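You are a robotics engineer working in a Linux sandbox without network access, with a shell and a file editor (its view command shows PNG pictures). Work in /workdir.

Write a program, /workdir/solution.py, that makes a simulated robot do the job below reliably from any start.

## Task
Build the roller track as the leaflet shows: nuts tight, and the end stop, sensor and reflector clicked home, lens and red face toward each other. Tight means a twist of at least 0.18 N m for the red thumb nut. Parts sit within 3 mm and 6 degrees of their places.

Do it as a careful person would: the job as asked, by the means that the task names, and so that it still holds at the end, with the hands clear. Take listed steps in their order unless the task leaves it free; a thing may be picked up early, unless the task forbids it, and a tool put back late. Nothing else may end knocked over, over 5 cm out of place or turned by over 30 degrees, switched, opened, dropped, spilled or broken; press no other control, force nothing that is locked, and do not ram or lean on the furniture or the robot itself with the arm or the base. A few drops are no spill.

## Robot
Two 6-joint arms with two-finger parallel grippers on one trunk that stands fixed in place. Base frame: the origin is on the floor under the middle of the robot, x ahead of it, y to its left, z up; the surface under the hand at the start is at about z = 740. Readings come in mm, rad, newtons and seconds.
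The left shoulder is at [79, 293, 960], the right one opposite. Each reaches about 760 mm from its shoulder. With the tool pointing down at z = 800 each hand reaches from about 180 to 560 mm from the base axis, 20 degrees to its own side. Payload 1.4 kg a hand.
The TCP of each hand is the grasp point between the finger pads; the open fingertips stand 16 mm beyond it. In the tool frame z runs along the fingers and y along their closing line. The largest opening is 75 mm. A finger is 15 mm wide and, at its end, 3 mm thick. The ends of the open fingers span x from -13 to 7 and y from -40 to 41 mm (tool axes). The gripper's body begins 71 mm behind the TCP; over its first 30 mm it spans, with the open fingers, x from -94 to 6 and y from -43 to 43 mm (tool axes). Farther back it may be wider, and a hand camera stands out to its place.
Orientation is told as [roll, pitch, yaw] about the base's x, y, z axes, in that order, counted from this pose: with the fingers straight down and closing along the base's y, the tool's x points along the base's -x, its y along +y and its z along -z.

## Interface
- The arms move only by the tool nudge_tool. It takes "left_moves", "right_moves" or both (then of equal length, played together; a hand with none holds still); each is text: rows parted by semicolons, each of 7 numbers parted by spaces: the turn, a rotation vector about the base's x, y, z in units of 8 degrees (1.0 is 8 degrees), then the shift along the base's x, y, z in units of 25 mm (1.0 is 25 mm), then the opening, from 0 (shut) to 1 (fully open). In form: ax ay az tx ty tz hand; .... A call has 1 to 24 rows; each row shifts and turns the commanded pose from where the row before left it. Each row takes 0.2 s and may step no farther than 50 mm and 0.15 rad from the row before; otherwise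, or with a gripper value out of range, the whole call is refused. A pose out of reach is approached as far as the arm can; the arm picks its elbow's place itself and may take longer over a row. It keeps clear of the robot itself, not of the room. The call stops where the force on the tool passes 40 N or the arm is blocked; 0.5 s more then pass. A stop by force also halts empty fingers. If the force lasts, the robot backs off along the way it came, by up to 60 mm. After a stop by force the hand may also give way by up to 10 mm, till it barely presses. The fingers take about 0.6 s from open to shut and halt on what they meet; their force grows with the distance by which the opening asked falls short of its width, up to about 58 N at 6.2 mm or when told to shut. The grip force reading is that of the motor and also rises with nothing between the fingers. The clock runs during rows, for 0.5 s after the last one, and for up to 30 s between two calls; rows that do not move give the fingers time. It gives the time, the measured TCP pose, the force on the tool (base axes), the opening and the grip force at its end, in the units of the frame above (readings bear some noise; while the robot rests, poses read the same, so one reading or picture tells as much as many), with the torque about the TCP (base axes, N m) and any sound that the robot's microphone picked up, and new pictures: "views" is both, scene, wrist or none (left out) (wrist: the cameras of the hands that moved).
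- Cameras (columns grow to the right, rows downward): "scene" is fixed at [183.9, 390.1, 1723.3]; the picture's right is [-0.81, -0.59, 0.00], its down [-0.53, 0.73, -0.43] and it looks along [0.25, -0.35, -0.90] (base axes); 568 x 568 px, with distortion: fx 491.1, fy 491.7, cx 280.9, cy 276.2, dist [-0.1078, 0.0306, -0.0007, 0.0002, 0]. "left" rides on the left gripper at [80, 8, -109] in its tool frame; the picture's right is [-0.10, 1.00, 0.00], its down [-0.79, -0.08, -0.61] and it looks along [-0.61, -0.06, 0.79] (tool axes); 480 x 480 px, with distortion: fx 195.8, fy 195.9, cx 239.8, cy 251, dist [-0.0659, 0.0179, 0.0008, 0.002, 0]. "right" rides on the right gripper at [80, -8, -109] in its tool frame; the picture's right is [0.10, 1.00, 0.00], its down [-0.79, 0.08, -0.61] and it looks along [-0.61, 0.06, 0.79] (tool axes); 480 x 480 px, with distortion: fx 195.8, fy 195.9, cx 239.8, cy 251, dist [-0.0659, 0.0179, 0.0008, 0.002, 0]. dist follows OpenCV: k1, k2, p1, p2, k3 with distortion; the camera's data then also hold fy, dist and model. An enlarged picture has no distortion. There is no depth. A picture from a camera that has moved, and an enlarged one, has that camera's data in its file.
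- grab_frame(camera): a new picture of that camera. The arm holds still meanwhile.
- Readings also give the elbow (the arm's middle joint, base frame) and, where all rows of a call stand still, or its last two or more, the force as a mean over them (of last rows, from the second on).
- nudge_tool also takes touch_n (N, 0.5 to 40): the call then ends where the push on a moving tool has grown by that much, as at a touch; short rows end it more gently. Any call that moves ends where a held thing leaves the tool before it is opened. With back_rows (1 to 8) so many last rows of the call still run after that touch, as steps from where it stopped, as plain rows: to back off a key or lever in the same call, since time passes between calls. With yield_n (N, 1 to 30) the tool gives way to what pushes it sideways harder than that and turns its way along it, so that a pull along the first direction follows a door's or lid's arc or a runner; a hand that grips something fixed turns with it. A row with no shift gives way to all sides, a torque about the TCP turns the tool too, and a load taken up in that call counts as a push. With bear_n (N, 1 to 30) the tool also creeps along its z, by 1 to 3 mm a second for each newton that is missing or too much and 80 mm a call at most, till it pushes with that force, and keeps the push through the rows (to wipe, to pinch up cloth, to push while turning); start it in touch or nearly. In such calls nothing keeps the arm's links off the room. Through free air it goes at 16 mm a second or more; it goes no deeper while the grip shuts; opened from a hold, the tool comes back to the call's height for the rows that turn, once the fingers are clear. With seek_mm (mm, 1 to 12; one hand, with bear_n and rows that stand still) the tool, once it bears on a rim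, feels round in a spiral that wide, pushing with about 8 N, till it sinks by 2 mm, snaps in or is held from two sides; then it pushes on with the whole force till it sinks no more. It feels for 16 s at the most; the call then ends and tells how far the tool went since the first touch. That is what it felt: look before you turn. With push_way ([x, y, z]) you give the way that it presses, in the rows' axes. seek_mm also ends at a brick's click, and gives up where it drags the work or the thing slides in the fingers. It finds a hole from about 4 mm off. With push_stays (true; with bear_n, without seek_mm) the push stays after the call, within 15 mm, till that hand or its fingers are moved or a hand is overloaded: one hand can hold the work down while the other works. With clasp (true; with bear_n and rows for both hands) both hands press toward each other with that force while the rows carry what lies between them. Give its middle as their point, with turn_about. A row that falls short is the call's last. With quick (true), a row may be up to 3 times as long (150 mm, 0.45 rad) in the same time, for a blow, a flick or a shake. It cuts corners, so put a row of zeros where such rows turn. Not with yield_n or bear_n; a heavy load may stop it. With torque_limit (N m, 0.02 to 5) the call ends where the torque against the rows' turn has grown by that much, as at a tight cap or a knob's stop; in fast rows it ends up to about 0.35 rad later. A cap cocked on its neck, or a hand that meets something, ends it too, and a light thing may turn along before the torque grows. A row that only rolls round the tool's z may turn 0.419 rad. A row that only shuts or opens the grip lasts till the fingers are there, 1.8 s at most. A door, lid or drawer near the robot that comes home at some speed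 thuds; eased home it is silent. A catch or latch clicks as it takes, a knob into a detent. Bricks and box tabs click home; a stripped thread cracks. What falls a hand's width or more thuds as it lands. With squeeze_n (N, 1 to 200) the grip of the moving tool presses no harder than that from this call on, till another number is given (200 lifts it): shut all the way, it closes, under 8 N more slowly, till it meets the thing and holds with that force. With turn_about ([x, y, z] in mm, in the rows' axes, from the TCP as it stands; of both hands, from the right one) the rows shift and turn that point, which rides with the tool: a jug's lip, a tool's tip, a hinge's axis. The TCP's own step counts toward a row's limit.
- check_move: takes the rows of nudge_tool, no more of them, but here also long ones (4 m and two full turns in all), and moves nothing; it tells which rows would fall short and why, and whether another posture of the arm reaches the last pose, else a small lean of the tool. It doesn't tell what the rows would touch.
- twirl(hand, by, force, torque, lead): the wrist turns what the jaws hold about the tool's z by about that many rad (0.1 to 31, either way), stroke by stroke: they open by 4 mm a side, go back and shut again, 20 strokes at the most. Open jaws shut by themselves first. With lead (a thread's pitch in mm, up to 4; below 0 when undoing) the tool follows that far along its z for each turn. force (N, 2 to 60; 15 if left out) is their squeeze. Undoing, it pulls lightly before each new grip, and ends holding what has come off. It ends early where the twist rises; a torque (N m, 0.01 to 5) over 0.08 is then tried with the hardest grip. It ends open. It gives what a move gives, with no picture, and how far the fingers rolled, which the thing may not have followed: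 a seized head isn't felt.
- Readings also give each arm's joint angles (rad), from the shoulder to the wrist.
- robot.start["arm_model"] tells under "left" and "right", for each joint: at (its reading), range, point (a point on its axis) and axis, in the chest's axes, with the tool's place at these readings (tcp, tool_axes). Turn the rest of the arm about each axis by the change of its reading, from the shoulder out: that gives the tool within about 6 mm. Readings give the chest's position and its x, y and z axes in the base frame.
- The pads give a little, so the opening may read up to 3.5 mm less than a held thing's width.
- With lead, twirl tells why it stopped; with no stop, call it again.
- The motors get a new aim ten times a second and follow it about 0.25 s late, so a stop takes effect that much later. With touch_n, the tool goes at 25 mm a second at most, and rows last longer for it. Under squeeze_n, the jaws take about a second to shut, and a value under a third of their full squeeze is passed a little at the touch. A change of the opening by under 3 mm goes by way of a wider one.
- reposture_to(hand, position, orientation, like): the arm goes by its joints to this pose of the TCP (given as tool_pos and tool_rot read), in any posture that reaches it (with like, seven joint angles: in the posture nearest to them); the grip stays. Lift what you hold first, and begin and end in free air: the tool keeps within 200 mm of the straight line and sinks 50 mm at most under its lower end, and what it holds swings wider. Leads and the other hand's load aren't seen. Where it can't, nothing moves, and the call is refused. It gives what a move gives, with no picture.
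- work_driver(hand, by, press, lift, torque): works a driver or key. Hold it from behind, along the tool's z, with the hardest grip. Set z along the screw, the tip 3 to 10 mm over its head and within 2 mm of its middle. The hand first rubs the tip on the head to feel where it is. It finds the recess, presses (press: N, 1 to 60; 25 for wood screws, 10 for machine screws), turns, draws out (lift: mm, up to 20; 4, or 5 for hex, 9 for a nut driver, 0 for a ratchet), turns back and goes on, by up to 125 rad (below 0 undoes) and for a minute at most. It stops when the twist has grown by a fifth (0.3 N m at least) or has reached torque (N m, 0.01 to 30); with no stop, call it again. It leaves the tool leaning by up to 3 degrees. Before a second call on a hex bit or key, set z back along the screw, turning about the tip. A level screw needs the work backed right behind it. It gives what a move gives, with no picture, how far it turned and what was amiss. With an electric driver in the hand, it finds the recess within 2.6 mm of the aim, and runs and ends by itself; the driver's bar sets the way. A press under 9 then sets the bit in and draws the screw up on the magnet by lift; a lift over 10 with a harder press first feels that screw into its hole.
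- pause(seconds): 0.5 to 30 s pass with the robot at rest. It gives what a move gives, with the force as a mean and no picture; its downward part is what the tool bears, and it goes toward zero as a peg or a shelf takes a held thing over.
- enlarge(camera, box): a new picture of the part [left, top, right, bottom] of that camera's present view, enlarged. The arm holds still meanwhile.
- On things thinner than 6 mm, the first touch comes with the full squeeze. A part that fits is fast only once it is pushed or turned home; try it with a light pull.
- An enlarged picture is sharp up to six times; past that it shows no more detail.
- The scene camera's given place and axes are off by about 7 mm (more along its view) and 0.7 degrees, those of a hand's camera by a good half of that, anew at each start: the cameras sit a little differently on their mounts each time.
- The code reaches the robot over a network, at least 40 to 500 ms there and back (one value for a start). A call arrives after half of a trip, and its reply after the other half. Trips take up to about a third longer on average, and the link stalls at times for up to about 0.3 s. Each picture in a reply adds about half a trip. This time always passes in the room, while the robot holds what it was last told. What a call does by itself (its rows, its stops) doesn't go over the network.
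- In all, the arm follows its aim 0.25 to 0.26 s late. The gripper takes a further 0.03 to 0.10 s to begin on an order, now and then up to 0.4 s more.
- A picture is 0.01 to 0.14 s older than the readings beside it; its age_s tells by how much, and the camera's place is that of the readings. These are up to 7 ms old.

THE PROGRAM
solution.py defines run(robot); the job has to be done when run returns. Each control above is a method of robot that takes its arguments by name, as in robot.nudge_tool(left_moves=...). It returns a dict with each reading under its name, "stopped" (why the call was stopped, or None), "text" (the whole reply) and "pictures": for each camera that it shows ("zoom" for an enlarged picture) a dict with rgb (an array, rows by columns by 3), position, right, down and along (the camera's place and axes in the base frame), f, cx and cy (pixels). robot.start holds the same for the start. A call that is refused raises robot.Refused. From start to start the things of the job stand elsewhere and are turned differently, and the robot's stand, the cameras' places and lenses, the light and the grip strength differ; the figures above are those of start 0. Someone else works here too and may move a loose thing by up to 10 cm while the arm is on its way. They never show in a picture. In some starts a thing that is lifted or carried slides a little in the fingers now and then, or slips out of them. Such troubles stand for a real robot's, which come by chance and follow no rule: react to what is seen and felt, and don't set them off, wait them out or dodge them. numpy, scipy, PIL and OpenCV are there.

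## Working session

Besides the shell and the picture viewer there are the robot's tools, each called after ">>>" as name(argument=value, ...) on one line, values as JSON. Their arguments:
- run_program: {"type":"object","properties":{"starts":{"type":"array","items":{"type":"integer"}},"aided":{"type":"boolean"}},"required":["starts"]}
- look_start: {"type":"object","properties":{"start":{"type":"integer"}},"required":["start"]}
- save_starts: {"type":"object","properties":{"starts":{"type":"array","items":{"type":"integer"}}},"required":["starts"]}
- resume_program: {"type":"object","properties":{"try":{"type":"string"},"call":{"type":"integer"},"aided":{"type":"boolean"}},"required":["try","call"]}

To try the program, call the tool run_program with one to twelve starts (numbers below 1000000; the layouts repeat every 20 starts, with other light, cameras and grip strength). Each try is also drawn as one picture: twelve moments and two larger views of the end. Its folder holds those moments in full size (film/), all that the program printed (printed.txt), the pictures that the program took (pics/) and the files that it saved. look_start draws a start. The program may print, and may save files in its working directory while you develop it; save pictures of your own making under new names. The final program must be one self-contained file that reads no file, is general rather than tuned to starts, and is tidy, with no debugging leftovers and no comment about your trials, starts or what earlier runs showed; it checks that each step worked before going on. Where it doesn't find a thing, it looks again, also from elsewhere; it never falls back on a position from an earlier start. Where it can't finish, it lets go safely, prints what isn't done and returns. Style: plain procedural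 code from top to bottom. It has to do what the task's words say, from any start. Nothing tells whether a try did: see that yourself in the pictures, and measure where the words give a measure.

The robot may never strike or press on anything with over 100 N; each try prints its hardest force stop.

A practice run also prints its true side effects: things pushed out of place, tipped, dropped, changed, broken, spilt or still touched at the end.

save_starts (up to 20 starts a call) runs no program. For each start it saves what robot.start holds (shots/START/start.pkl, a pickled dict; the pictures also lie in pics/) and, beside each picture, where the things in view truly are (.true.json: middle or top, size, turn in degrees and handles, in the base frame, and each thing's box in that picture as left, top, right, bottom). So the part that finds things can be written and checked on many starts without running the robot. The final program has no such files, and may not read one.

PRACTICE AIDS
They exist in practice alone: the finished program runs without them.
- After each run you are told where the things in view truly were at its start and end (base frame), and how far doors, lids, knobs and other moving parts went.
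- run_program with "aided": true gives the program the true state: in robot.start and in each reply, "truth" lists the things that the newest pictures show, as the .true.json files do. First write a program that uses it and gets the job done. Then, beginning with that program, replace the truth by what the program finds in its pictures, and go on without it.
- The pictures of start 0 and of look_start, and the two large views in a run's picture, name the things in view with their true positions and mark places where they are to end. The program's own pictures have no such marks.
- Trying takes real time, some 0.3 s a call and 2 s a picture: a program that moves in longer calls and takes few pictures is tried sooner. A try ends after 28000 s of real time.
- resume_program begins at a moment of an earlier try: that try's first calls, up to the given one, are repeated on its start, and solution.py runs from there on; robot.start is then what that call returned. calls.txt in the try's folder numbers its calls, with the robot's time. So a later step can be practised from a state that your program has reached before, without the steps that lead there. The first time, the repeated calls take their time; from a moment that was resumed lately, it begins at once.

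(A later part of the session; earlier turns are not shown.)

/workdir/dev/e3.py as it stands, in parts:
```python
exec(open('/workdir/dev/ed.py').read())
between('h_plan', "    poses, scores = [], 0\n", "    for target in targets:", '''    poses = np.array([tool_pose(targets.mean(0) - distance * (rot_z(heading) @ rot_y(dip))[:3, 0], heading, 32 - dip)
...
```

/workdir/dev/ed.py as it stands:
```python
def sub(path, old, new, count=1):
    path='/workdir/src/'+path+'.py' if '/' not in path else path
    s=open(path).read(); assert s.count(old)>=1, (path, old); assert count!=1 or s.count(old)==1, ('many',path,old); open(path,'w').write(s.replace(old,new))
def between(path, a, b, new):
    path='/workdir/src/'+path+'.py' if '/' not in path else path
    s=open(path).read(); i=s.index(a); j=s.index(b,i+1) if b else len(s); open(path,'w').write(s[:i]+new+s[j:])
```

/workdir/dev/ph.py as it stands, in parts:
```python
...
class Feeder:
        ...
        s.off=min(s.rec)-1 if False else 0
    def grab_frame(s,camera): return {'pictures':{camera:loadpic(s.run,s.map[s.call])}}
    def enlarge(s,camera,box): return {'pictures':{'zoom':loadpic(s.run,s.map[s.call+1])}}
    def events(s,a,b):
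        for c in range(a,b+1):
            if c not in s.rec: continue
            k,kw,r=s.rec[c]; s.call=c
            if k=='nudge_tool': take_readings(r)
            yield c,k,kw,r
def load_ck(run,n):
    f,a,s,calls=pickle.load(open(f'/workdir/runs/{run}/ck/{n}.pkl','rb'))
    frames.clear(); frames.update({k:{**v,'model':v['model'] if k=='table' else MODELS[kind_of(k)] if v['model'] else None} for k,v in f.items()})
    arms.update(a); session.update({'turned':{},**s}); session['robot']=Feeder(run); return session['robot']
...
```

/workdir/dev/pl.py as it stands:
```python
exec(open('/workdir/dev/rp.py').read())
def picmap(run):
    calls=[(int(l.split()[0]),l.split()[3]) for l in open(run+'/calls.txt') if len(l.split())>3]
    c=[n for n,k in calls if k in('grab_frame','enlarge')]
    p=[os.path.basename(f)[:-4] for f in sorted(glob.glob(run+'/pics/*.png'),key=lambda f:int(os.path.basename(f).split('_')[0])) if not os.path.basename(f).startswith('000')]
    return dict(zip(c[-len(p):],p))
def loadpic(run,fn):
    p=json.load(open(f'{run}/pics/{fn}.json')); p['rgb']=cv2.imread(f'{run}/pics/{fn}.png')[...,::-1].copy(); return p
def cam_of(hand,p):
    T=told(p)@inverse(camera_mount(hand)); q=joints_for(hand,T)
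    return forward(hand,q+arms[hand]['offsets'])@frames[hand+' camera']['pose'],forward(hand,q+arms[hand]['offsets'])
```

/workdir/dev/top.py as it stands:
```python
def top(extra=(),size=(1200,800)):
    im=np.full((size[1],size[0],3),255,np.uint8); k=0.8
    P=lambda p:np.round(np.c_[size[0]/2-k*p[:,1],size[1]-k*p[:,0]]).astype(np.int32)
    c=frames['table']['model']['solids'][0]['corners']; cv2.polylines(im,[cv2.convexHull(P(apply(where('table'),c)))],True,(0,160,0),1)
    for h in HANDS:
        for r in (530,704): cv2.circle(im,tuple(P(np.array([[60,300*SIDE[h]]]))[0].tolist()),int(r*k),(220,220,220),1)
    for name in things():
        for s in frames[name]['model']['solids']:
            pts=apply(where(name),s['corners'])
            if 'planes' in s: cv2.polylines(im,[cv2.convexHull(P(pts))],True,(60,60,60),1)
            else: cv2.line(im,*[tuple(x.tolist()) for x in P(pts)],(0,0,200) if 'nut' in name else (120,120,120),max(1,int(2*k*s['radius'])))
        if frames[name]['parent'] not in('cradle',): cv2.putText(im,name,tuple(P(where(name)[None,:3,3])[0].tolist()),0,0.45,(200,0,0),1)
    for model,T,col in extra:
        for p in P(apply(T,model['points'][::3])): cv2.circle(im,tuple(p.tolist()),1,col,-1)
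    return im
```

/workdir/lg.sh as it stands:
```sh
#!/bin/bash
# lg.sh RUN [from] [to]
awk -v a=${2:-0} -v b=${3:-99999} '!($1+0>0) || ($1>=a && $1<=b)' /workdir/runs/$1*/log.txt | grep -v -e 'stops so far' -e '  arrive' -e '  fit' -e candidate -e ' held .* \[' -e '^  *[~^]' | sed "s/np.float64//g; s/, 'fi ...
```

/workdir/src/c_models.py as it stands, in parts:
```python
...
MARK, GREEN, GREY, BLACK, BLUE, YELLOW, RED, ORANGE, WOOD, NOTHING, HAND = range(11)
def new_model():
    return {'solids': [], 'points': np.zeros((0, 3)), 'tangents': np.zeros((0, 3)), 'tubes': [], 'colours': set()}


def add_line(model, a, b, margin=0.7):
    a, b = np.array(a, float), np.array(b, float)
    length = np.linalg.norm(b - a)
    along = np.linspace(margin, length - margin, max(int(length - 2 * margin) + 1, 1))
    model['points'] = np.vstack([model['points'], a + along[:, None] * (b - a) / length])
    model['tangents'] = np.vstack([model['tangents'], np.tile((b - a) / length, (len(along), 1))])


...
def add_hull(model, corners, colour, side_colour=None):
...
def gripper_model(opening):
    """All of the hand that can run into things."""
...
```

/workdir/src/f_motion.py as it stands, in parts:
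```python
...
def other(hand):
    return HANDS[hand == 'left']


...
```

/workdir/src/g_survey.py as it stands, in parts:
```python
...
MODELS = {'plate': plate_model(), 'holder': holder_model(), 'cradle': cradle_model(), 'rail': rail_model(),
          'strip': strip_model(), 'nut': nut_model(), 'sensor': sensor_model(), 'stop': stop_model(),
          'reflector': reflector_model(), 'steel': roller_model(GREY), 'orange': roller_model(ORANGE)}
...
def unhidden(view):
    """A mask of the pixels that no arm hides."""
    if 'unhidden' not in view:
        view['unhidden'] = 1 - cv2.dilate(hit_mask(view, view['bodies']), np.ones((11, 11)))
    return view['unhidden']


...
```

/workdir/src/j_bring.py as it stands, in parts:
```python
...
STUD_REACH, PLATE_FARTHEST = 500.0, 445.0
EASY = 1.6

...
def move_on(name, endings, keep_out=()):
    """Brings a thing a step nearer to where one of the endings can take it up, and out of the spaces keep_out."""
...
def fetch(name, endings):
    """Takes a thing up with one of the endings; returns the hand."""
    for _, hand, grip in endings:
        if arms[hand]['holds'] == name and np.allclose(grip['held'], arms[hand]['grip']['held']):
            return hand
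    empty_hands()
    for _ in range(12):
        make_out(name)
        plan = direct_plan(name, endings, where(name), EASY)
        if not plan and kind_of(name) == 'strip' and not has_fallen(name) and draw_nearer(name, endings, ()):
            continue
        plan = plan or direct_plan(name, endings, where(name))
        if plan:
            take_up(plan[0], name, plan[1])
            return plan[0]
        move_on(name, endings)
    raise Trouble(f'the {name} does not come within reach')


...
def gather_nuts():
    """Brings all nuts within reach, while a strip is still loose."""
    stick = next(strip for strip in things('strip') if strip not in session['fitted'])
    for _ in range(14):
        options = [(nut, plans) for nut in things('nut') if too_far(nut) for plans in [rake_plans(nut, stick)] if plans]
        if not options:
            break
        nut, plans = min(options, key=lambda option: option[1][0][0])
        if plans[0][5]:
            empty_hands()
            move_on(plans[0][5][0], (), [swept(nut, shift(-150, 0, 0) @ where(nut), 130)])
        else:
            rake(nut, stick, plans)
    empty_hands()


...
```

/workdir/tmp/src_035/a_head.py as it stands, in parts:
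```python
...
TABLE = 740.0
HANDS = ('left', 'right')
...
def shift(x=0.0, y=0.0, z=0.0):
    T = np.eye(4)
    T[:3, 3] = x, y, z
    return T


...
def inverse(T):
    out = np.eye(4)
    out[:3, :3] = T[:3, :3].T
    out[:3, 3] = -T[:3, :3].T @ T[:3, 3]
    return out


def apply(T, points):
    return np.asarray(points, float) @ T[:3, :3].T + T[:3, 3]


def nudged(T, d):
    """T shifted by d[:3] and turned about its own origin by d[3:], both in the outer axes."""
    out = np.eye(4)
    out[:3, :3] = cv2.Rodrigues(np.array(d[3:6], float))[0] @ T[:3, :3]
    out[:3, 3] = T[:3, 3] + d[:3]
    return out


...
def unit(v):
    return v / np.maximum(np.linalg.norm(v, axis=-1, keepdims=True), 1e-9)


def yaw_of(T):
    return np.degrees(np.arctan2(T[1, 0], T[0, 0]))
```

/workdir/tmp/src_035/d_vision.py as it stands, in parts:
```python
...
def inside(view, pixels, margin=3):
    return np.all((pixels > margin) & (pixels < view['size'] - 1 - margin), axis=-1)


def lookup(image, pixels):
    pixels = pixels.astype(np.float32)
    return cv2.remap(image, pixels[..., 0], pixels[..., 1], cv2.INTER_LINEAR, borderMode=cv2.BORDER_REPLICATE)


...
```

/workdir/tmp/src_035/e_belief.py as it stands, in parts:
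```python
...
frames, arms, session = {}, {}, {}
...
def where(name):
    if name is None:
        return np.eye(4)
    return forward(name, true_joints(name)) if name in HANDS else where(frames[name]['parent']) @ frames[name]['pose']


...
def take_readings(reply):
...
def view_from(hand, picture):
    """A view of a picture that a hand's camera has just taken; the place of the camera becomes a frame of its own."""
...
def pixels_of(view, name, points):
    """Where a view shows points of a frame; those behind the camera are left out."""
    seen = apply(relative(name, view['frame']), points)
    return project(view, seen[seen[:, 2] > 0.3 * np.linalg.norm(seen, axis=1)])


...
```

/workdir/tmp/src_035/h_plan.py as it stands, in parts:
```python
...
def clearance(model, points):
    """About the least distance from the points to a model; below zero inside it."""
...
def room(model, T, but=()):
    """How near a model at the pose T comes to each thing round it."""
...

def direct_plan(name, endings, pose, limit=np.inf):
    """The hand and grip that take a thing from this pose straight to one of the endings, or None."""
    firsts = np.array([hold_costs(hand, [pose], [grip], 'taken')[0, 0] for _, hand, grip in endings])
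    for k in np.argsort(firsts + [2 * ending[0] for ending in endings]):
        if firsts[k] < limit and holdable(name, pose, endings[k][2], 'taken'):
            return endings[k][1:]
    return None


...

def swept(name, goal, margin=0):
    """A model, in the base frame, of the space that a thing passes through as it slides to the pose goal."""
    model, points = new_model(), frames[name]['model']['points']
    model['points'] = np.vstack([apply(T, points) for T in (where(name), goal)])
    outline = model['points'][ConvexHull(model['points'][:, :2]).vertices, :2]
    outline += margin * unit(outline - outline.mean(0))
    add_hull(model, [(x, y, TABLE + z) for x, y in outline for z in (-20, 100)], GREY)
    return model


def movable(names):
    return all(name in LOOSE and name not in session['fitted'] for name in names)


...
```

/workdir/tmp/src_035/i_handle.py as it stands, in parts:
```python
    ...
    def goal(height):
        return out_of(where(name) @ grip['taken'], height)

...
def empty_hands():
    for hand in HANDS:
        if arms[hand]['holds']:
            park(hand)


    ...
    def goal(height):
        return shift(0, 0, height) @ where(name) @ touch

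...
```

```bash
cd /workdir; cat > /tmp/e4.py <<'E'
exec(open('/workdir/dev/ed.py').read())
between('h_plan', 'def swept(name, goal', 'def movable', '''def space_over(points, margin=0):
    """A model, in the base frame, of the space over the outline of these points."""
    model, outline = new_model(), points[ConvexHull(points[:, :2]).vertices, :2]
    outline += margin * unit(outline - outline.mean(0))
    add_hull(model, [(x, y, TABLE + z) for x, y in outline for z in (-20, 100)], GREY)
    return {**model, 'points': points}


def swept(name, goal, margin=0):
    """The space that a thing passes through as it slides to the pose goal."""
    return space_over(np.vstack([apply(T, frames[name]['model']['points']) for T in (where(name), goal)]), margin)


''')
sub('j_bring', '''        if plans[0][5]:
            empty_hands()
            move_on(plans[0][5][0], (), [swept(nut, shift(-150, 0, 0) @ where(nut), 130)])
''', '''        _, _, grip, pose, stroke, met = plans[0]
        if met:
            empty_hands()
            points = np.vstack([apply(pose, MODELS['strip']['points']), apply(pose @ grip['held'], gripper_model(16)['points'])])
            move_on(met[0], (), [space_over(np.vstack([points, points + stroke])), swept(nut, shift(-150, 0, 0) @ where(nut), 100)])
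''')
sub('j_bring', "plan = plan or direct_plan(name, endings, where(name))", "plan = plan or direct_plan(name, endings, where(name), HARD)")
sub('j_bring', "EASY = 1.6", "EASY, HARD = 1.6, 3.8")
sub('h_plan', "def direct_plan(name, endings, pose, limit=np.inf):", "def direct_plan(name, endings, pose, limit):")
E
python /tmp/e4.py; (ALL=1 python dev/t97.py 0.08 7 > tmp/dry_a.txt 2>&1 &  ALL=1 python dev/t97.py 0.04 7 10 > tmp/dry_b.txt 2>&1; wait); cat tmp/dry_a.txt tmp/dry_b.txt | cut -c1-830 | grep -v -e steel -e orange
```

```text
L 7 0.08 moves 57 87 s plate [ 404. -139.]  4
      rail 1:l40/0.2 -> l40/0.2
      rail 2:drag80@71/1.1; rail 2:l60t/0.4 park(670,340,0)l60t/0.3; rail 2:l40/0.1 -> l40/0.4
      strip 1:r15/3.4LEAN13 park(430,-560,0)r15/0.0; strip 1:r0/0.0 -> r0/0.0
      GATHER strip 2:drag40@35/9.9; strip 2:drag20@26/4.9; strip 2:r10/1.4LEAN13 park(390,-560,0)r10/0.0; strip 2:r25/0.1 nut 3:rake45@25/0.2; park(670,-380,0)r25/0.0; nut 3:r47/2.9 park(430,-560,0)r47/0.1; strip 2:r40/0.0 nut 4:rake45@40/0.4; nut 4:rake45@40/0.4; nut 4:rake44@40/0.3; park(670,-380,0)r40/0.0;[301, 392, 452, 660]
      strip 2:r30/0.0 -> r30/0.3
      nut 1:r15/0.2 -> r15/0.0
      nut 2:r0/0.0 -> r0/0.0
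      nut 3:r0/0.0 -> r0/0.0
      nut 4:r47/0.5 park(430,-560,0)r47/0.1; nut 4:r0/0.0 -> r0/0.0
      stop:r20/0.0 -> r20/0.0
      sensor:r0/0.0 -> r0/0.0
      reflector:r20/0.0 -> r20/0.0
L 7 0.04 moves 57 88 s plate [ 404. -139.]  4
      rail 1:l40/0.2 -> l40/0.2
      rail 2:drag80@68/0.6; rail 2:l60t/0.1 park(650,360,0)l60t/0.3; rail 2:l30/0.2 -> l30/0.5
      strip 1:r15/1.1LEAN13 park(430,-560,0)r15/0.0; strip 1:r0/0.0 -> r0/0.0
      GATHER strip 2:drag40@35/1.7; strip 2:drag20@26/1.2; strip 2:r10/0.6LEAN13 park(550,-140,0)r10/0.2; strip 2:r25/0.1 nut 3:rake80@25/1.2; nut 4:rake45@25/0.8; park(670,-380,0)r25/0.0; nut 3:r40/1.4 park(430,-520,0)r40/0.0; strip 2:r40/0.0 nut 4:rake45@40/0.3; nut 4:rake44@40/0.3; park(670,-380,0)r40/0.0;[307, 392, 430, 664]
      strip 2:r30/0.0 -> r30/0.3
      nut 1:r15/0.1 -> r15/0.0
      nut 2:r0/0.0 -> r0/0.0
      nut 3:r0/0.0 -> r0/0.0
      nut 4:r47/0.4 park(430,-560,0)r47/0.1; nut 4:r0/0.0 -> r0/0.0
      stop:r20/0.0 -> r20/0.0
      sensor:r0/0.0 -> r0/0.0
      reflector:r20/0.0 -> r20/0.0
L 10 0.04 moves 51 48 s plate [441.  16.]  0
      rail 1:l20t/0.0 park(570,360,0)l20t/0.0; rail 1:l30/0.2 -> l30/0.1
      rail 2:l35t/0.1 park(570,360,0)l35t/0.1; rail 2:l10/0.2 -> l10/0.0
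      strip 1:r20/0.1LEAN7 -> r20/0.2
      GATHER strip 2:drag40@14/1.3; strip 2:r10/0.2LEAN7 park(550,-480,0)r10/0.0; strip 2:r40/0.1 nut 4:rake45@40/0.2; park(570,-500,0)r40/0.0; nut 3:r47/0.9 park(630,-200,0)r47/0.1; strip 2:r50/0.2 nut 4:rake80@50/0.4; park(590,-480,0)r50/0.1;[365, 471, 579, 666]
      strip 2:r20/0.0 -> r20/0.1
      nut 1:r0/0.0 park(379,-24,58)r0/0.0; nut 1:l0/0.0 -> l0/0.0
      nut 2:r30/0.0 -> r30/0.4
      nut 3:r30/0.0 -> r30/0.0
      nut 4:r47/0.4 park(570,-280,0)r47/0.0; nut 4:r15/0.0 -> r15/0.0
      stop:r10/0.0 -> r10/0.0
      sensor:r0/0.0 -> r0/0.0
      reflector:r30/0.0 -> r30/0.1
```

```bash
cd /workdir; cat > dev/t98.py <<'E'
# how near the hands came to a thing along the commanded paths:  t98.py RUN CK THING a b
import sys
exec(open('/workdir/dev/ph.py').read())
RUN,CK,NAME,A,B=sys.argv[1:6]
fd=load_ck(RUN,int(CK)); T0=where(NAME); pts=apply(T0,frames[NAME]['model']['points'][::3]); print(T0[:3,3],yaw_of(T0))
for c in range(int(A),int(B)):
    if c not in fd.rec: continue
    k,kw,r=fd.rec[c]
    if k!='nudge_tool': continue
    before={h:where(h) for h in HANDS}; take_readings(r)
    for h in HANDS:
        if h+'_moves' not in kw: continue
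        T=before[h]; best=(1e3,)
        for i,row in enumerate(kw[h+'_moves'].split(';')):
            row=np.array(row.split(),float); T=nudged(T,np.r_[25*row[3:6],np.radians(8*row[:3])])
            local=apply(inverse(T),pts); d=clearance(gripper_model(round(arms[h]['width'])),local)
            if d<best[0]: best=(d,i,T[:3,3].round(),local.mean(0).round())
        if best[0]<float(os.environ.get('D',25)): print(c,h,'%.0f'%best[0],*best[1:],'w %.0f'%arms[h]['width'],'F',arms[h]['force'])
E
ls runs/035_start70/ck | sort -n | tr '\n' ' '; ./lg.sh 035_start70 590 1160 | grep -e CHECK -e take -e park -e drag -e lookout -e tighten -e TROUB | cut -c1-170
```

```text
19.pkl 44.pkl 76.pkl 98.pkl 149.pkl 176.pkl 192.pkl 212.pkl 233.pkl 246.pkl 268.pkl 284.pkl 301.pkl 315.pkl 337.pkl 353.pkl 372.pkl 389.pkl 406.pkl 424.pkl 633.pkl 655.pkl 669.pkl 692.pkl 729.pkl 743.pkl 813.pkl 834.pkl 853.pkl 930.pkl 949.pkl 959.pkl 1032.pkl 1067.pkl 1083.pkl 1150.pkl 1166.pkl 1187.pkl 1214.pkl 1233.pkl  598  943.3 dragged nut 4 70.98460298301976 [722.08, -229.81, 740.7] -0.009633355250923143
 598  943.3 park strip 1 [450.0, -400.0, 740.76] 105.00000000000001 [0.0, 0.0, 1.0]
 607  962.5 take right strip 1 {pitch: 30, width: 16, opening: 28, loose: 28} [450.91, -403.01, 740.79] 0.15
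 632 1015.4 lookout left [355.54, 99.42, 939.47] [-264.98, 152.99, 123.62]
 634 1019.7 CHECKPOINT strip 1 held resume at 633
 656 1041.7 CHECKPOINT strip 1 fitted resume at 655
 656 1041.7 take right strip 2 {pitch: 30, width: 16, opening: 28, loose: 28} [669.79, -180.03, 740.67] 0.07
 668 1062.2 lookout left [296.97, 95.98, 990.38] [-173.41, 173.41, 220.81]
 670 1066.7 CHECKPOINT strip 2 held resume at 669
 693 1089.4 CHECKPOINT strip 2 fitted resume at 692
 693 1089.4 take right nut 1 {pitch: 0, width: 25.4, opening: 37.4, loose: 37.4} [398.58, -433.75, 740.67] 0.0
 706 1114.9 park nut 1 [378.93, -26.36, 798.7] 59.45285069304512 [-0.0, 0.0, 1.0]
 715 1127.8 take left nut 1 {pitch: 0, width: 25.4, opening: 37.4, loose: 37.4} [378.99, -27.39, 798.77] 0.0
 728 1151.6 lookout right [358.92, 7.98, 986.77] [-272.83, -157.52, 212.49]
 730 1156.4 CHECKPOINT nut 1 held resume at 729
 744 1168.1 CHECKPOINT nut 1 on resume at 743
 744 1168.1 tighten nut 1 left 92.41758489528934 -130.08241510471066
 814 1296.3 CHECKPOINT nut 1 fitted resume at 813
 814 1296.3 take right nut 3 {pitch: 30, width: 25.4, opening: 37.4, loose: 37.4} [611.04, -140.03, 740.54] 0.0
 833 1326.0 lookout left [310.43, 260.23, 972.45] [-136.79, 236.93, 184.53]
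 835 1330.5 CHECKPOINT nut 3 held resume at 834
 854 1349.1 CHECKPOINT nut 3 on resume at 853
 854 1349.1 tighten nut 3 left 85.79220831999706 -136.70779168000294
 931 1482.8 CHECKPOINT nut 3 fitted resume at 930
 931 1482.8 take right nut 2 {pitch: 0, width: 25.4, opening: 37.4, loose: 37.4} [509.17, -438.43, 740.41] 0.0
 948 1512.9 lookout left [348.36, 40.81, 957.99] [-249.13, 249.13, 142.35]
 950 1517.5 CHECKPOINT nut 2 held resume at 949
 960 1526.9 CHECKPOINT nut 2 on resume at 959
 960 1526.9 tighten nut 2 right 135.46324725370306 -89.53675274629693
1033 1659.5 CHECKPOINT nut 2 fitted resume at 1032
1033 1659.5 take right nut 4 {pitch: 47, width: 25.4, opening: 37.4, loose: 37.4} [721.97, -230.81, 740.26] 0.33
1042 1678.8 park nut 4 [570.0, -280.0, 740.32] 0.0 [0.0, 0.0, 1.0]
1051 1693.1 take right nut 4 {pitch: 15, width: 25.4, opening: 37.4, loose: 37.4} [571.59, -280.93, 740.32] 0.0
1066 1712.4 lookout left [371.16, 70.54, 924.42] [-79.19, 295.54, 123.62]
1068 1716.7 CHECKPOINT nut 4 held resume at 1067
1084 1731.2 CHECKPOINT nut 4 on resume at 1083
1084 1731.2 tighten nut 4 right 143.20158337495727 -81.79841662504273
1151 1851.9 CHECKPOINT nut 4 fitted resume at 1150
1151 1851.9 take right stop {pitch: 10, width: 8, opening: 22.0, loose: 22} [510.85, -343.92, 746.53] 0.02
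```

```bash
cd /workdir; D=30 python dev/t98.py 035_start70 424 reflector 425 1160 | head -70
```

```text
[ 470.86 -214.55  746.11] -162.15414091142975
482 right 25 2 [ 401. -258.  778.] [ 12.  77. -27.] w 28 F [ 0.7 -0.4  2.3]
484 right 24 0 [ 402. -257.  772.] [  9.  75. -31.] w 28 F [-0.6  0.7  1.3]
485 right 25 0 [ 401. -260.  758.] [  3.  76. -46.] w 15 F [-0.4  0.   2. ]
486 right 17 0 [ 410. -256.  774.] [ 11.  67. -30.] w 15 F [-1.  -1.3 -4. ]
488 right 29 0 [ 401. -260.  800.] [ 24.  77. -10.] w 15 F [-9.5  3.4 -2.2]
528 right 27 11 [ 576. -235.  785.] [ 67.  70. -52.] w 15 F [0.5 0.2 1.8]
530 right 27 0 [ 578. -234.  779.] [ 67.  70. -57.] w 15 F [1.1 0.7 0.8]
531 right 21 2 [ 571. -237.  748.] [ 47.  69. -79.] w 15 F [3.5 0.1 1.2]
532 right 27 0 [ 591. -227.  776.] [ 72.  71. -72.] w 15 F [1.  0.4 0.1]
533 right 27 0 [ 580. -232.  758.] [ 57.  70. -78.] w 28 F [ 3.9  0.8 -0.4]
534 right 28 2 [ 585. -230.  791.] [ 76.  71. -54.] w 28 F [ 0.1  0.2 -2.6]
549 right 1 21 [ 598. -149.  762.] [  72.   45. -123.] w 24 F [-0.2  0.8  1.3]
551 right 2 0 [ 602. -146.  776.] [  85.   45. -118.] w 24 F [-1.4  0.5  0.6]
552 right 2 2 [ 601. -148.  748.] [  66.   45. -134.] w 24 F [-5.1 -1.   2.8]
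553 right 5 0 [ 609. -143.  771.] [  81.   48. -129.] w 24 F [ 0.4  0.6 -0.5]
554 right 4 0 [ 604. -146.  756.] [  70.   47. -133.] w 38 F [ 1.2  0.1 -0.1]
555 right 4 0 [ 605. -146.  768.] [  79.   47. -126.] w 38 F [ 0.1  0.4 -3. ]
557 right 12 0 [ 605. -146.  819.] [116.  47. -91.] w 28 F [ 0.3 -0.4  2. ]
600 right 18 18 [ 418. -288.  796.] [ 40.  69. -39.] w 15 F [1.9 0.7 0.4]
602 right 13 0 [ 423. -294.  780.] [ 35.  64. -56.] w 15 F [ 0.6 -0.4  2.3]
603 right 10 0 [ 428. -298.  763.] [ 24.  61. -72.] w 15 F [-3.  -1.9  3.2]
604 right 15 0 [ 425. -308.  771.] [ 30.  66. -76.] w 15 F [ 1.3  1.  -0.2]
605 right 16 0 [ 422. -301.  758.] [ 19.  67. -77.] w 28 F [ 1.6  0.2 -0.9]
606 right 11 0 [ 428. -300.  771.] [ 29.  62. -69.] w 28 F [ 0.  -0.9 -1.8]
608 right 28 0 [ 420. -301.  821.] [ 65.  69. -36.] w 28 F [ 0.9 -0.2  2. ]
617 right 25 0 [ 446. -352.  774.] [ 96.  59. -84.] w 15 F [-0.8  0.1 -2.4]
619 right 23 19 [ 474. -174.  871.] [ 38. -37.  67.] w 15 F [-9.9 -3.3 -2.2]
646 right 25 3 [490. -35. 782.] [ 146.   26. -106.] w 15 F [ 0.3 -0.5  7.7]
650 right 21 2 [497. -53. 795.] [141.  24. -82.] w 15 F [2.8 0.3 2.8]
660 right 22 3 [ 621. -200.  775.] [109.  64. -88.] w 28 F [-4.8 -1.6  1.4]
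662 right 27 1 [ 623. -204.  762.] [102.  70. -99.] w 28 F [-1.   0.2  2.2]
663 right 27 0 [ 624. -207.  760.] [ 101.   70. -101.] w 15 F [-6.4 -1.1  2. ]
817 right 18 17 [ 599. -131.  804.] [132. -48. -66.] w 38 F [1.7 0.6 1.5]
819 right 6 3 [ 608. -151.  776.] [121. -29. -92.] w 38 F [0.7 0.5 1.2]
821 right 8 0 [ 607. -140.  777.] [123. -36. -94.] w 38 F [-1.4  0.1  0.9]
822 right 5 1 [ 605. -138.  761.] [ 115.  -38. -106.] w 38 F [6.5 1.8 6.2]
823 right 4 0 [ 604. -143.  763.] [ 113.  -38. -102.] w 38 F [6.9 3.  8.3]
824 right 3 1 [ 603. -144.  762.] [ 112.  -36. -103.] w 38 F [ 4.7  3.4 10.2]
826 right 6 1 [ 599. -144.  759.] [ 106.  -40. -103.] w 38 F [ 5.8  3.7 11.5]
828 right 7 0 [ 601. -142.  766.] [111. -41. -99.] w 23 F [ 2.6  2.6 11.1]
829 right 24 0 [ 609. -135.  811.] [139. -47. -68.] w 23 F [ 0.5 -0.2 -2.1]
831 right 14 0 [ 599. -142.  802.] [129. -41. -66.] w 23 F [0.9 0.9 1.5]
1043 right 26 23 [ 557. -284.  799.] [ 64.  69. -61.] w 24 F [-1.3  0.3  1.8]
1044 right 21 1 [ 563. -279.  789.] [ 59.  64. -74.] w 24 F [ 0.7 -0.7  1.6]
1046 right 14 3 [ 569. -280.  768.] [ 49.  63. -93.] w 24 F [-4.7 -0.8  3.2]
1047 right 6 2 [ 550. -279.  745.] [ 25.  65. -92.] w 24 F [-3.4  1.1  4.2]
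1048 right 14 0 [ 568. -280.  772.] [ 50.  64. -89.] w 24 F [-1.5 -0.6  0.1]
1049 right 9 0 [ 561. -281.  758.] [ 38.  65. -93.] w 37 F [ 0.3  0.4 -0.2]
1050 right 11 0 [ 563. -281.  768.] [ 46.  65. -87.] w 37 F [-0.8  0.6 -2.8]
1052 right 22 0 [ 556. -280.  788.] [ 59.  65. -64.] w 37 F [-6.9  1.2 -0.8]
1054 right 25 3 [ 564. -282.  769.] [ 85.  67. -50.] w 37 F [-6.2 -0.4  1.6]
1058 right 26 0 [ 566. -282.  775.] [ 89.  65. -45.] w 37 F [ 0.3  0.1 -0.5]
1059 right 23 0 [ 559. -282.  761.] [ 81.  65. -54.] w 37 F [-5.   0.   0.8]
1060 right 20 2 [ 572. -277.  764.] [ 89.  63. -59.] w 37 F [-6.7 -1.3  1.7]
1061 right 23 0 [ 568. -282.  759.] [ 88.  66. -61.] w 24 F [-7.2 -0.5  0.9]
1062 right 27 0 [ 570. -283.  778.] [ 94.  66. -44.] w 24 F [ 1.5  0.2 -1.8]
```

```bash
cd /workdir; cat > dev/t99.py <<'E'
# overlay of the hand's collision model on the lookout's pictures
exec(open('/workdir/dev/ph.py').read())
def cam_model():
    m=new_model(); pts=[(96.6,-96.2),(110.6,-114.4),(77.4,-140),(63.4,-121.8)]
    for (x,z),(X,Z) in zip(pts,pts[1:]+pts[:1]):
        add_line(m,(x,-22,z),(x,22,z))
        for y in (-22,22): add_line(m,(x,y,z),(X,y,Z))
    return m
ims=[]
for run,ck in (('035_start70',633),('035_start70',729),('035_start70',1067),('035_start70',1166)):
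    fd=load_ck(run,ck); hand=next(h for h in HANDS if arms[h]['holds']); c=ck+1
    p=loadpic(fd.run,fd.map[c]); v=view_from(other(hand),p); k=3
    im=cv2.resize((255*(p['rgb'][...,::-1]/255.)**0.6).astype(np.uint8),None,fx=k,fy=k,interpolation=cv2.INTER_CUBIC)
    for m,col in ((gripper_model(20),(0,255,0)),(cam_model(),(0,0,255))):
        px=np.round((pixels_of(v,hand,m['points'][::3])+.5)*k-.5).astype(int)
        for x,y in px:
            if 0<=x<im.shape[1] and 0<=y<im.shape[0]: im[y:y+2,x:x+2]=col
    x,y=(pixels_of(v,hand,[(20,0,-100)])[0]*k).astype(int); x=np.clip(x-330,0,1440-660); y=np.clip(y-300,0,1440-600); ims.append(im[y:y+600,x:x+660])
cv2.imwrite('tmp/m.png',np.vstack([np.hstack(ims[:2]),np.hstack(ims[2:])]))
E
python dev/t99.py
```

```text
(no output)
```

View /workdir/tmp/m.png

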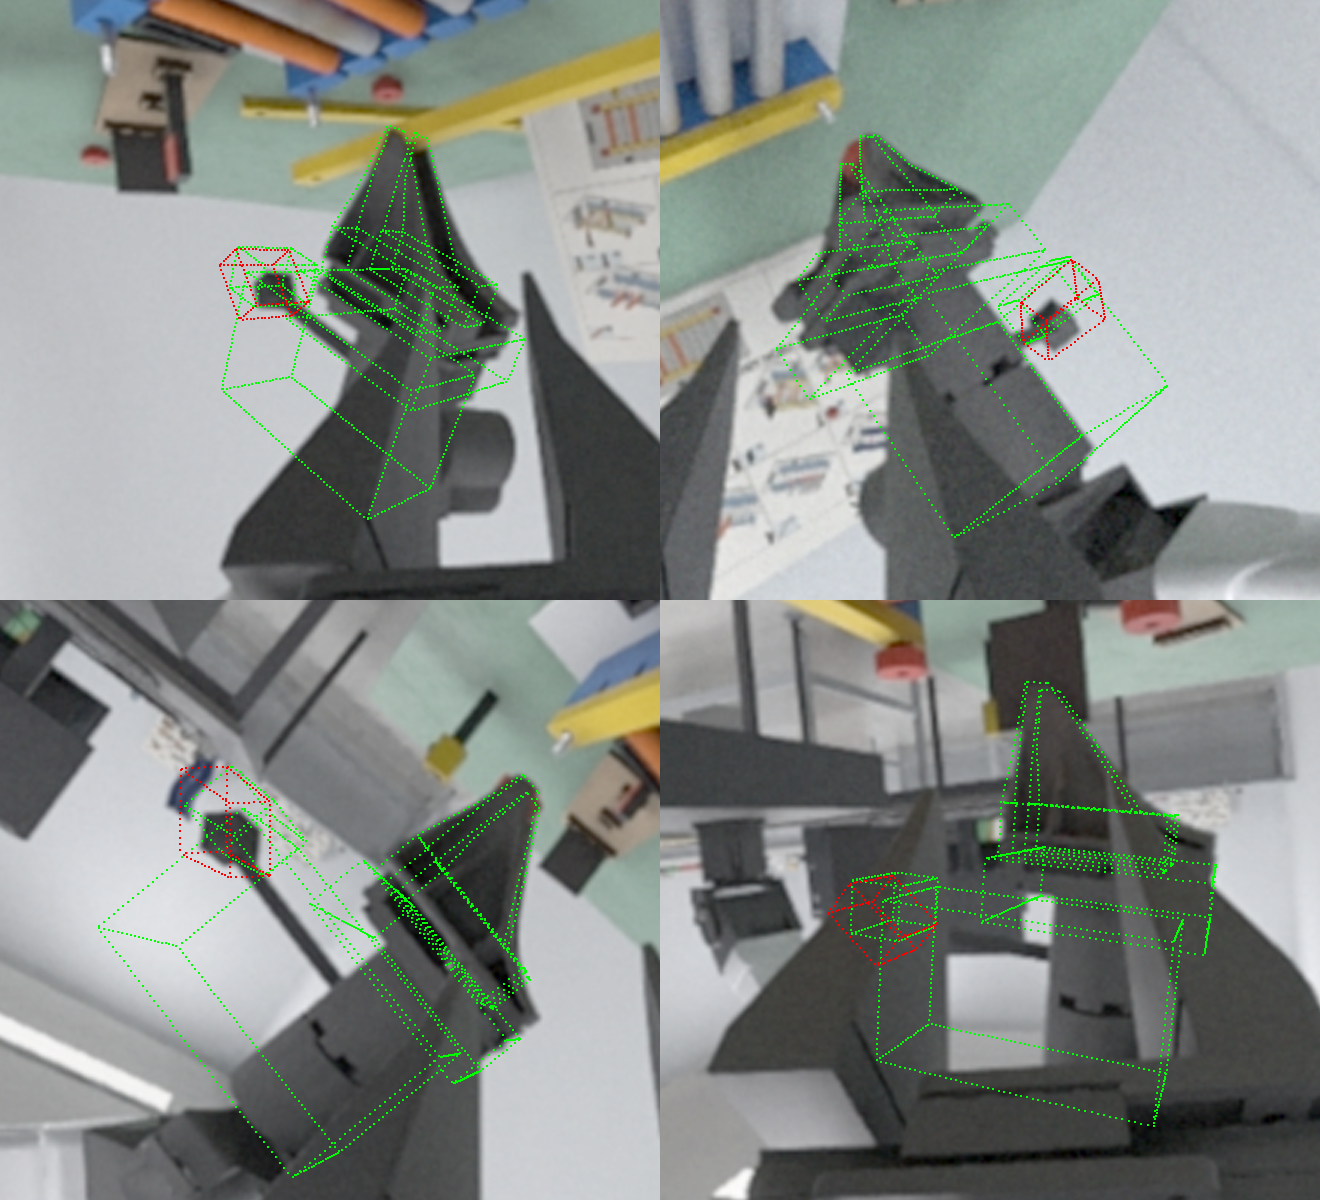

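```bash
cd /workdir; cat > dev/t100.py <<'E'
# crops of a thing from all pictures in a range:  t100.py RUN CK THING a b [every]
import sys
exec(open('/workdir/dev/ph.py').read())
RUN,CK,NAME,A,B=sys.argv[1:6]; EVERY=int(sys.argv[6]) if len(sys.argv)>6 else 1
fd=load_ck(RUN,int(CK)); ims=[]; last=-99
for c,k,kw,r in fd.events(int(CK)+1,int(B)):
    if k!='grab_frame' or c<int(A) or c<last+EVERY: continue
    h=kw['camera']; p=loadpic(fd.run,fd.map[c]); v=view_from(h,p)
    px=pixels_of(v,NAME,frames[NAME]['model']['points'][::5])
    if len(px)<20 or inside(v,px).mean()<.7 or lookup(unhidden(v),px[None]).mean()<.6: continue
    m=(px.min(0)+px.max(0))/2; half=max(np.ptp(px,axis=0).max()*.9,25); k=100/half
    im=cv2.warpAffine((255*(p['rgb'][...,::-1]/255.)**0.7).astype(np.uint8),np.array([[k,0,100-k*m[0]],[0,k,100-k*m[1]]]),(200,200),flags=cv2.INTER_CUBIC)
    for x,y in np.round((px[::2]-m)*k+100).astype(int):
        if 0<=x<200 and 0<=y<200: im[y,x]=(0,255,0)
    cv2.putText(im,f'{c}{h[0]}',(3,14),0,.5,(0,0,255),1); ims.append(im); last=c
print(len(ims)); ims=ims[:42]; ims+=[ims[0]*0]*(-len(ims)%7)
cv2.imwrite('tmp/m.png',np.vstack([np.hstack(ims[i:i+7]) for i in range(0,len(ims),7)]))
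E
python dev/t100.py 035_start70 633 reflector 634 1155 9
```

```text
12
```

View /workdir/tmp/m.png

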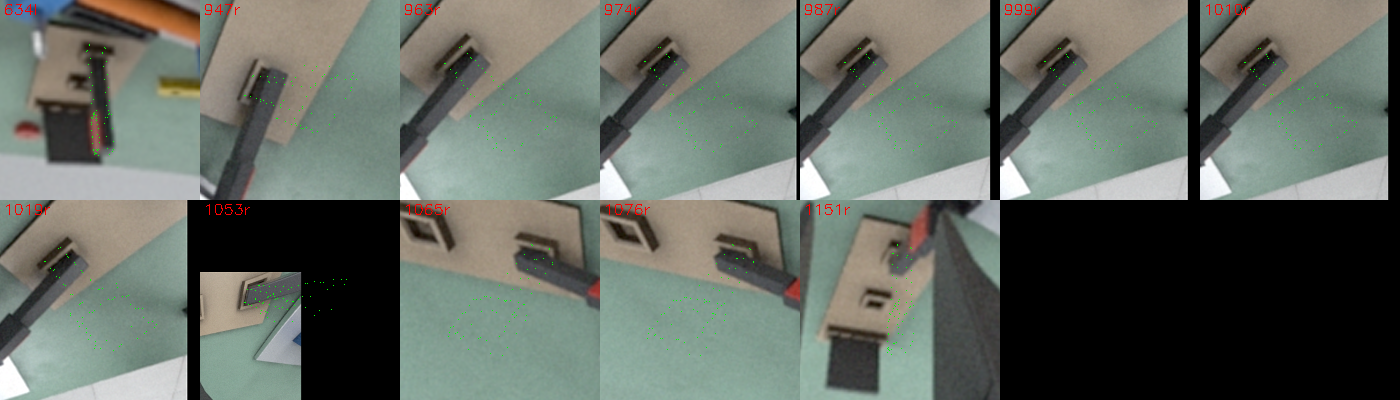

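```bash
cd /workdir; sed -i 's/inside(v,px).mean()<.7 or lookup(unhidden(v),px\[None\]).mean()<.6/inside(v,px).mean()<float(os.environ.get("IN",.7)) or lookup(unhidden(v),px[None]).mean()<float(os.environ.get("UN",.6))/; s/len(px)<20/len(px)<5/' dev/t100.py; IN=0.05 UN=0.0 python dev/t100.py 035_start70 633 reflector 634 948 4; ls runs/035_start70/film; grep -n "" runs/035_start70/calls.txt | sed -n '660,668p' | cut -c1-150
```

```text
10
00_0s.png
01_64s.png
02_118s.png
03_196s.png
04_318s.png
05_491s.png
06_758s.png
07_943s.png
08_1165s.png
09_1432s.png
10_1762s.png
11_2132s.png
660:660 1052.5 s nudge_tool
661:661 1052.6 s grab_frame
662:662 1054.1 s nudge_tool
663:663 1055.2 s nudge_tool
664:664 1057.2 s nudge_tool
665:665 1057.3 s grab_frame
666:666 1062.2 s nudge_tool
667:667 1062.2 s grab_frame
668:668 1062.4 s grab_frame
```

View /workdir/tmp/m.png

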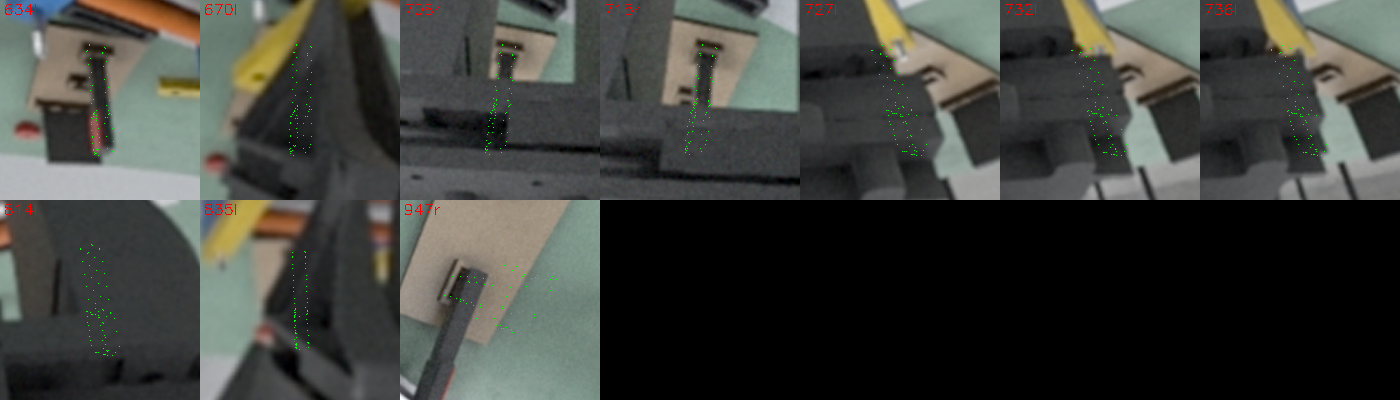

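```bash
cd /workdir; python - <<'E'
import cv2,numpy as np
ims=[cv2.imread(f'runs/035_start70/film/{f}') for f in ('08_1165s.png','09_1432s.png')]; print(ims[0].shape)
s=ims[0].shape[0]/568
cv2.imwrite('tmp/m.png',np.hstack([cv2.resize(i[int(170*s):int(330*s),int(250*s):int(450*s)],(700,560),interpolation=cv2.INTER_CUBIC) for i in ims]))
E
awk '$1>=816 && $1<=834' runs/035_start70/log.txt | grep arrive | cut -c1-170
```

```text
(400, 640, 3)
 816 1304.4   arrive l free move [-203.  308.  106.] off [1.3  1.52 3.23] dq [ -2   7 -20  14  -1  -2] F [4.  1.4 0.7]
 817 1308.8   arrive r free move [ 305.  311. -146.] off [-0.03  0.5  -0.92] dq [ 1  1  2 -4  0 -3] F [1.7 0.6 1.5]
 819 1310.5   arrive r free move [  0.  -2. -35.] off [ 1.87 -1.5   0.11] dq [ -3   6 -11   5   3   0] F [0.7 0.5 1.2]
 821 1311.6   arrive r free move [-1.  2. -0.] off [-0.39 -0.96 -2.39] dq [ 0  4  2 -3  4  1] F [-1.4  0.1  0.9]
 822 1313.0   arrive r free move [ -0.   1. -15.] off [ 0.05 -0.7   7.88] dq [  1 -13  -9  24   6  -5] F [6.5 1.8 6.2]
 823 1314.2   arrive r free move [-0.  1. -8.] off [-2.05  2.14  6.47] dq [  5  -6 -22  41   3   8] F [6.9 3.  8.3]
 824 1315.4   arrive r free move [ 2. -2. -6.] off [-4.52  0.21  5.88] dq [  2 -11 -11  44   2  14] F [ 4.7  3.4 10.2]
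 826 1317.3   arrive r free move [ 4. -0. -6.] off [-4.65 -0.44  6.4 ] dq [  3  -9 -21  58   9  14] F [ 5.8  3.7 11.5]
 829 1321.3   arrive r free move [ 0. -0. 25.] off [-0.44  0.69 -3.52] dq [ 2  8 -1 -3  1  1] F [ 0.5 -0.2 -2.1]
 831 1326.0   arrive r free move [-220.  270.   71.] off [0.19 1.57 0.36] dq [ 3  3 -7  0  4  4] F [0.9 0.9 1.5]
 834 1330.5   arrive l free move [  10. -191.    9.] off [1.02 1.2  1.13] dq [ 0 -1 -4  0  6 -1] F [2.8 1.3 1.7]
```

View /workdir/tmp/m.png

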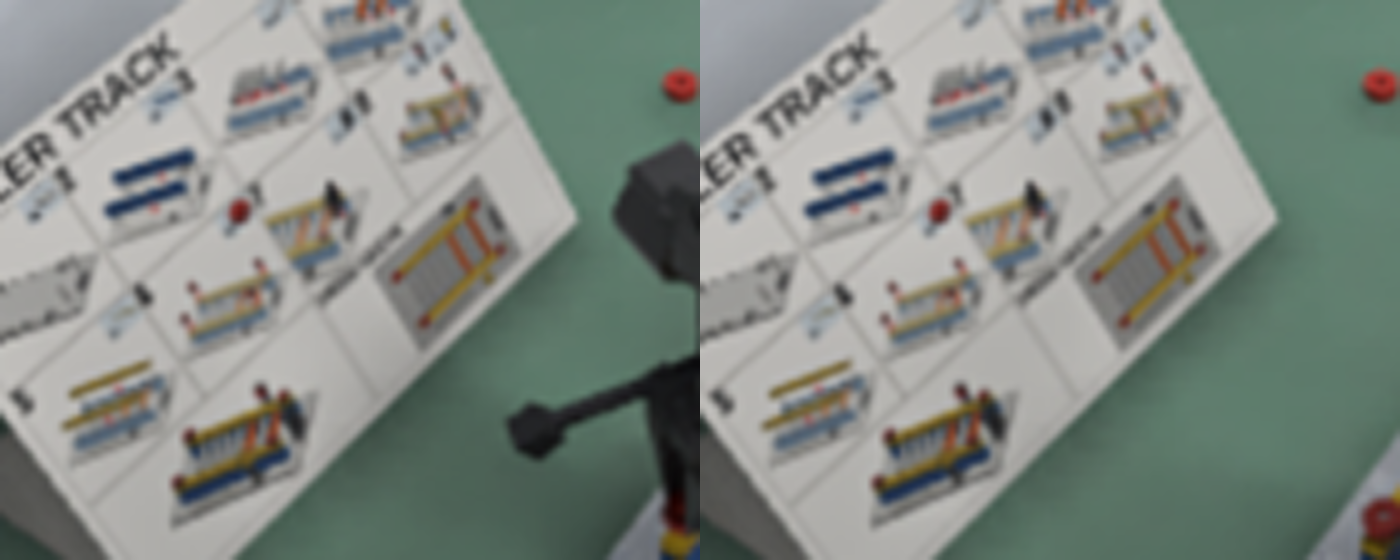

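```bash
cd /workdir; cat > dev/t101.py <<'E'
exec(open('/workdir/dev/ph.py').read()); exec(open('/workdir/dev/top.py').read())
fd=load_ck('035_start70',813); ex=[]
for c,k,kw,r in fd.events(814,829):
    if k=='nudge_tool' and 'right_moves' in kw:
        T=where('right'); head=apply(inverse(T)@where('reflector'),[(x,y,80) for x in (-4.7,5.3) for y in (-11.4,11.4)])
        print(c,T[:3,3].round(),'cam',apply(T,(80,-8,-109)).round(),{a:round(b) for a,b in room(gripper_model(38),T).items()},head.round().tolist(),'F',arms['right']['force'],r['right_wrist_torque'])
        if c==823: ex=[(gripper_model(38),T,(255,0,255))]
cv2.imwrite('tmp/top.png',cv2.resize(top(ex)[250:560,560:960],None,fx=2,fy=2))
ims=[cv2.imread(f'runs/035_start70/film/{f}') for f in ('08_1165s.png','09_1432s.png')]
cv2.imwrite('tmp/m.png',np.hstack([cv2.resize(i,None,fx=1.3,fy=1.3) for i in ims]))
E
python dev/t101.py
```

```text
817 [ 606. -141.  811.] cam [ 488. -181.  866.] {'plate': 51, 'holder': 99, 'reflector': 18, 'orange 1': 1000, 'steel 2': 1000, 'rail 1': 64, 'strip 1': 47, 'nut 3': 30} [[120.0, -25.0, -87.0], [119.0, -48.0, -86.0], [128.0, -25.0, -92.0], [128.0, -48.0, -91.0]] F [1.7 0.6 1.5] [0.03, 0.05, 0.04]
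819 [ 608. -145.  777.] cam [ 490. -184.  831.] {'plate': 26, 'holder': 64, 'reflector': 7, 'orange 1': 69, 'steel 2': 1000, 'rail 1': 28, 'strip 1': 23, 'nut 3': 4} [[103.0, -23.0, -117.0], [102.0, -45.0, -116.0], [112.0, -23.0, -122.0], [111.0, -46.0, -121.0]] F [0.7 0.5 1.2] [0.0, 0.04, 0.04]
821 [ 607. -143.  775.] cam [ 489. -183.  829.] {'plate': 25, 'holder': 62, 'reflector': 6, 'orange 1': 68, 'steel 2': 1000, 'rail 1': 27, 'strip 1': 23, 'nut 3': 4} [[102.0, -23.0, -119.0], [101.0, -46.0, -118.0], [110.0, -24.0, -124.0], [110.0, -46.0, -123.0]] F [-1.4  0.1  0.9] [-0.04, -0.02, 0.02]
822 [ 606. -143.  767.] cam [ 489. -182.  822.] {'plate': 23, 'holder': 35, 'reflector': 3, 'orange 1': 62, 'steel 2': 1000, 'rail 1': 24, 'strip 1': 19, 'nut 3': 4} [[98.0, -24.0, -125.0], [97.0, -47.0, -124.0], [107.0, -24.0, -130.0], [106.0, -47.0, -129.0]] F [6.5 1.8 6.2] [-0.52, 1.16, -0.1]
823 [ 604. -140.  766.] cam [ 486. -178.  821.] {'plate': 19, 'holder': 34, 'reflector': 6, 'orange 1': 45, 'steel 2': 1000, 'rail 1': 21, 'strip 1': 16, 'nut 3': 4} [[95.0, -29.0, -125.0], [94.0, -52.0, -124.0], [104.0, -29.0, -130.0], [103.0, -52.0, -129.0]] F [6.9 3.  8.3] [-0.73, 1.33, -0.22]
824 [ 601. -142.  765.] cam [ 483. -179.  820.] {'plate': 19, 'holder': 33, 'reflector': 7, 'orange 1': 45, 'steel 2': 1000, 'rail 1': 21, 'strip 1': 17, 'nut 3': 5} [[93.0, -29.0, -124.0], [92.0, -52.0, -123.0], [101.0, -30.0, -129.0], [100.0, -52.0, -128.0]] F [ 4.7  3.4 10.2] [-0.69, 1.51, -0.31]
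826 [ 601. -142.  766.] cam [ 482. -178.  820.] {'plate': 19, 'holder': 33, 'reflector': 7, 'orange 1': 44, 'steel 2': 1000, 'rail 1': 21, 'strip 1': 16, 'nut 3': 6} [[92.0, -30.0, -123.0], [91.0, -53.0, -122.0], [100.0, -31.0, -128.0], [99.0, -53.0, -127.0]] F [ 5.8  3.7 11.5] [-0.82, 1.77, -0.37]
828 [ 601. -143.  766.] cam [ 482. -179.  820.] {'plate': 19, 'holder': 33, 'reflector': 7, 'orange 1': 44, 'steel 2': 1000, 'rail 1': 21, 'strip 1': 16, 'nut 3': 6} [[91.0, -30.0, -123.0], [90.0, -53.0, -122.0], [100.0, -31.0, -128.0], [99.0, -53.0, -127.0]] F [ 2.6  2.6 11.1] [-0.7, 1.51, -0.3]
829 [ 600. -142.  787.] cam [ 481. -178.  842.] {'plate': 28, 'holder': 74, 'reflector': 8, 'orange 1': 69, 'steel 2': 1000, 'rail 1': 34, 'strip 1': 24, 'nut 3': 12} [[102.0, -30.0, -104.0], [101.0, -53.0, -103.0], [111.0, -31.0, -109.0], [110.0, -54.0, -108.0]] F [ 0.5 -0.2 -2.1] [0.01, -0.05, 0.0]
```

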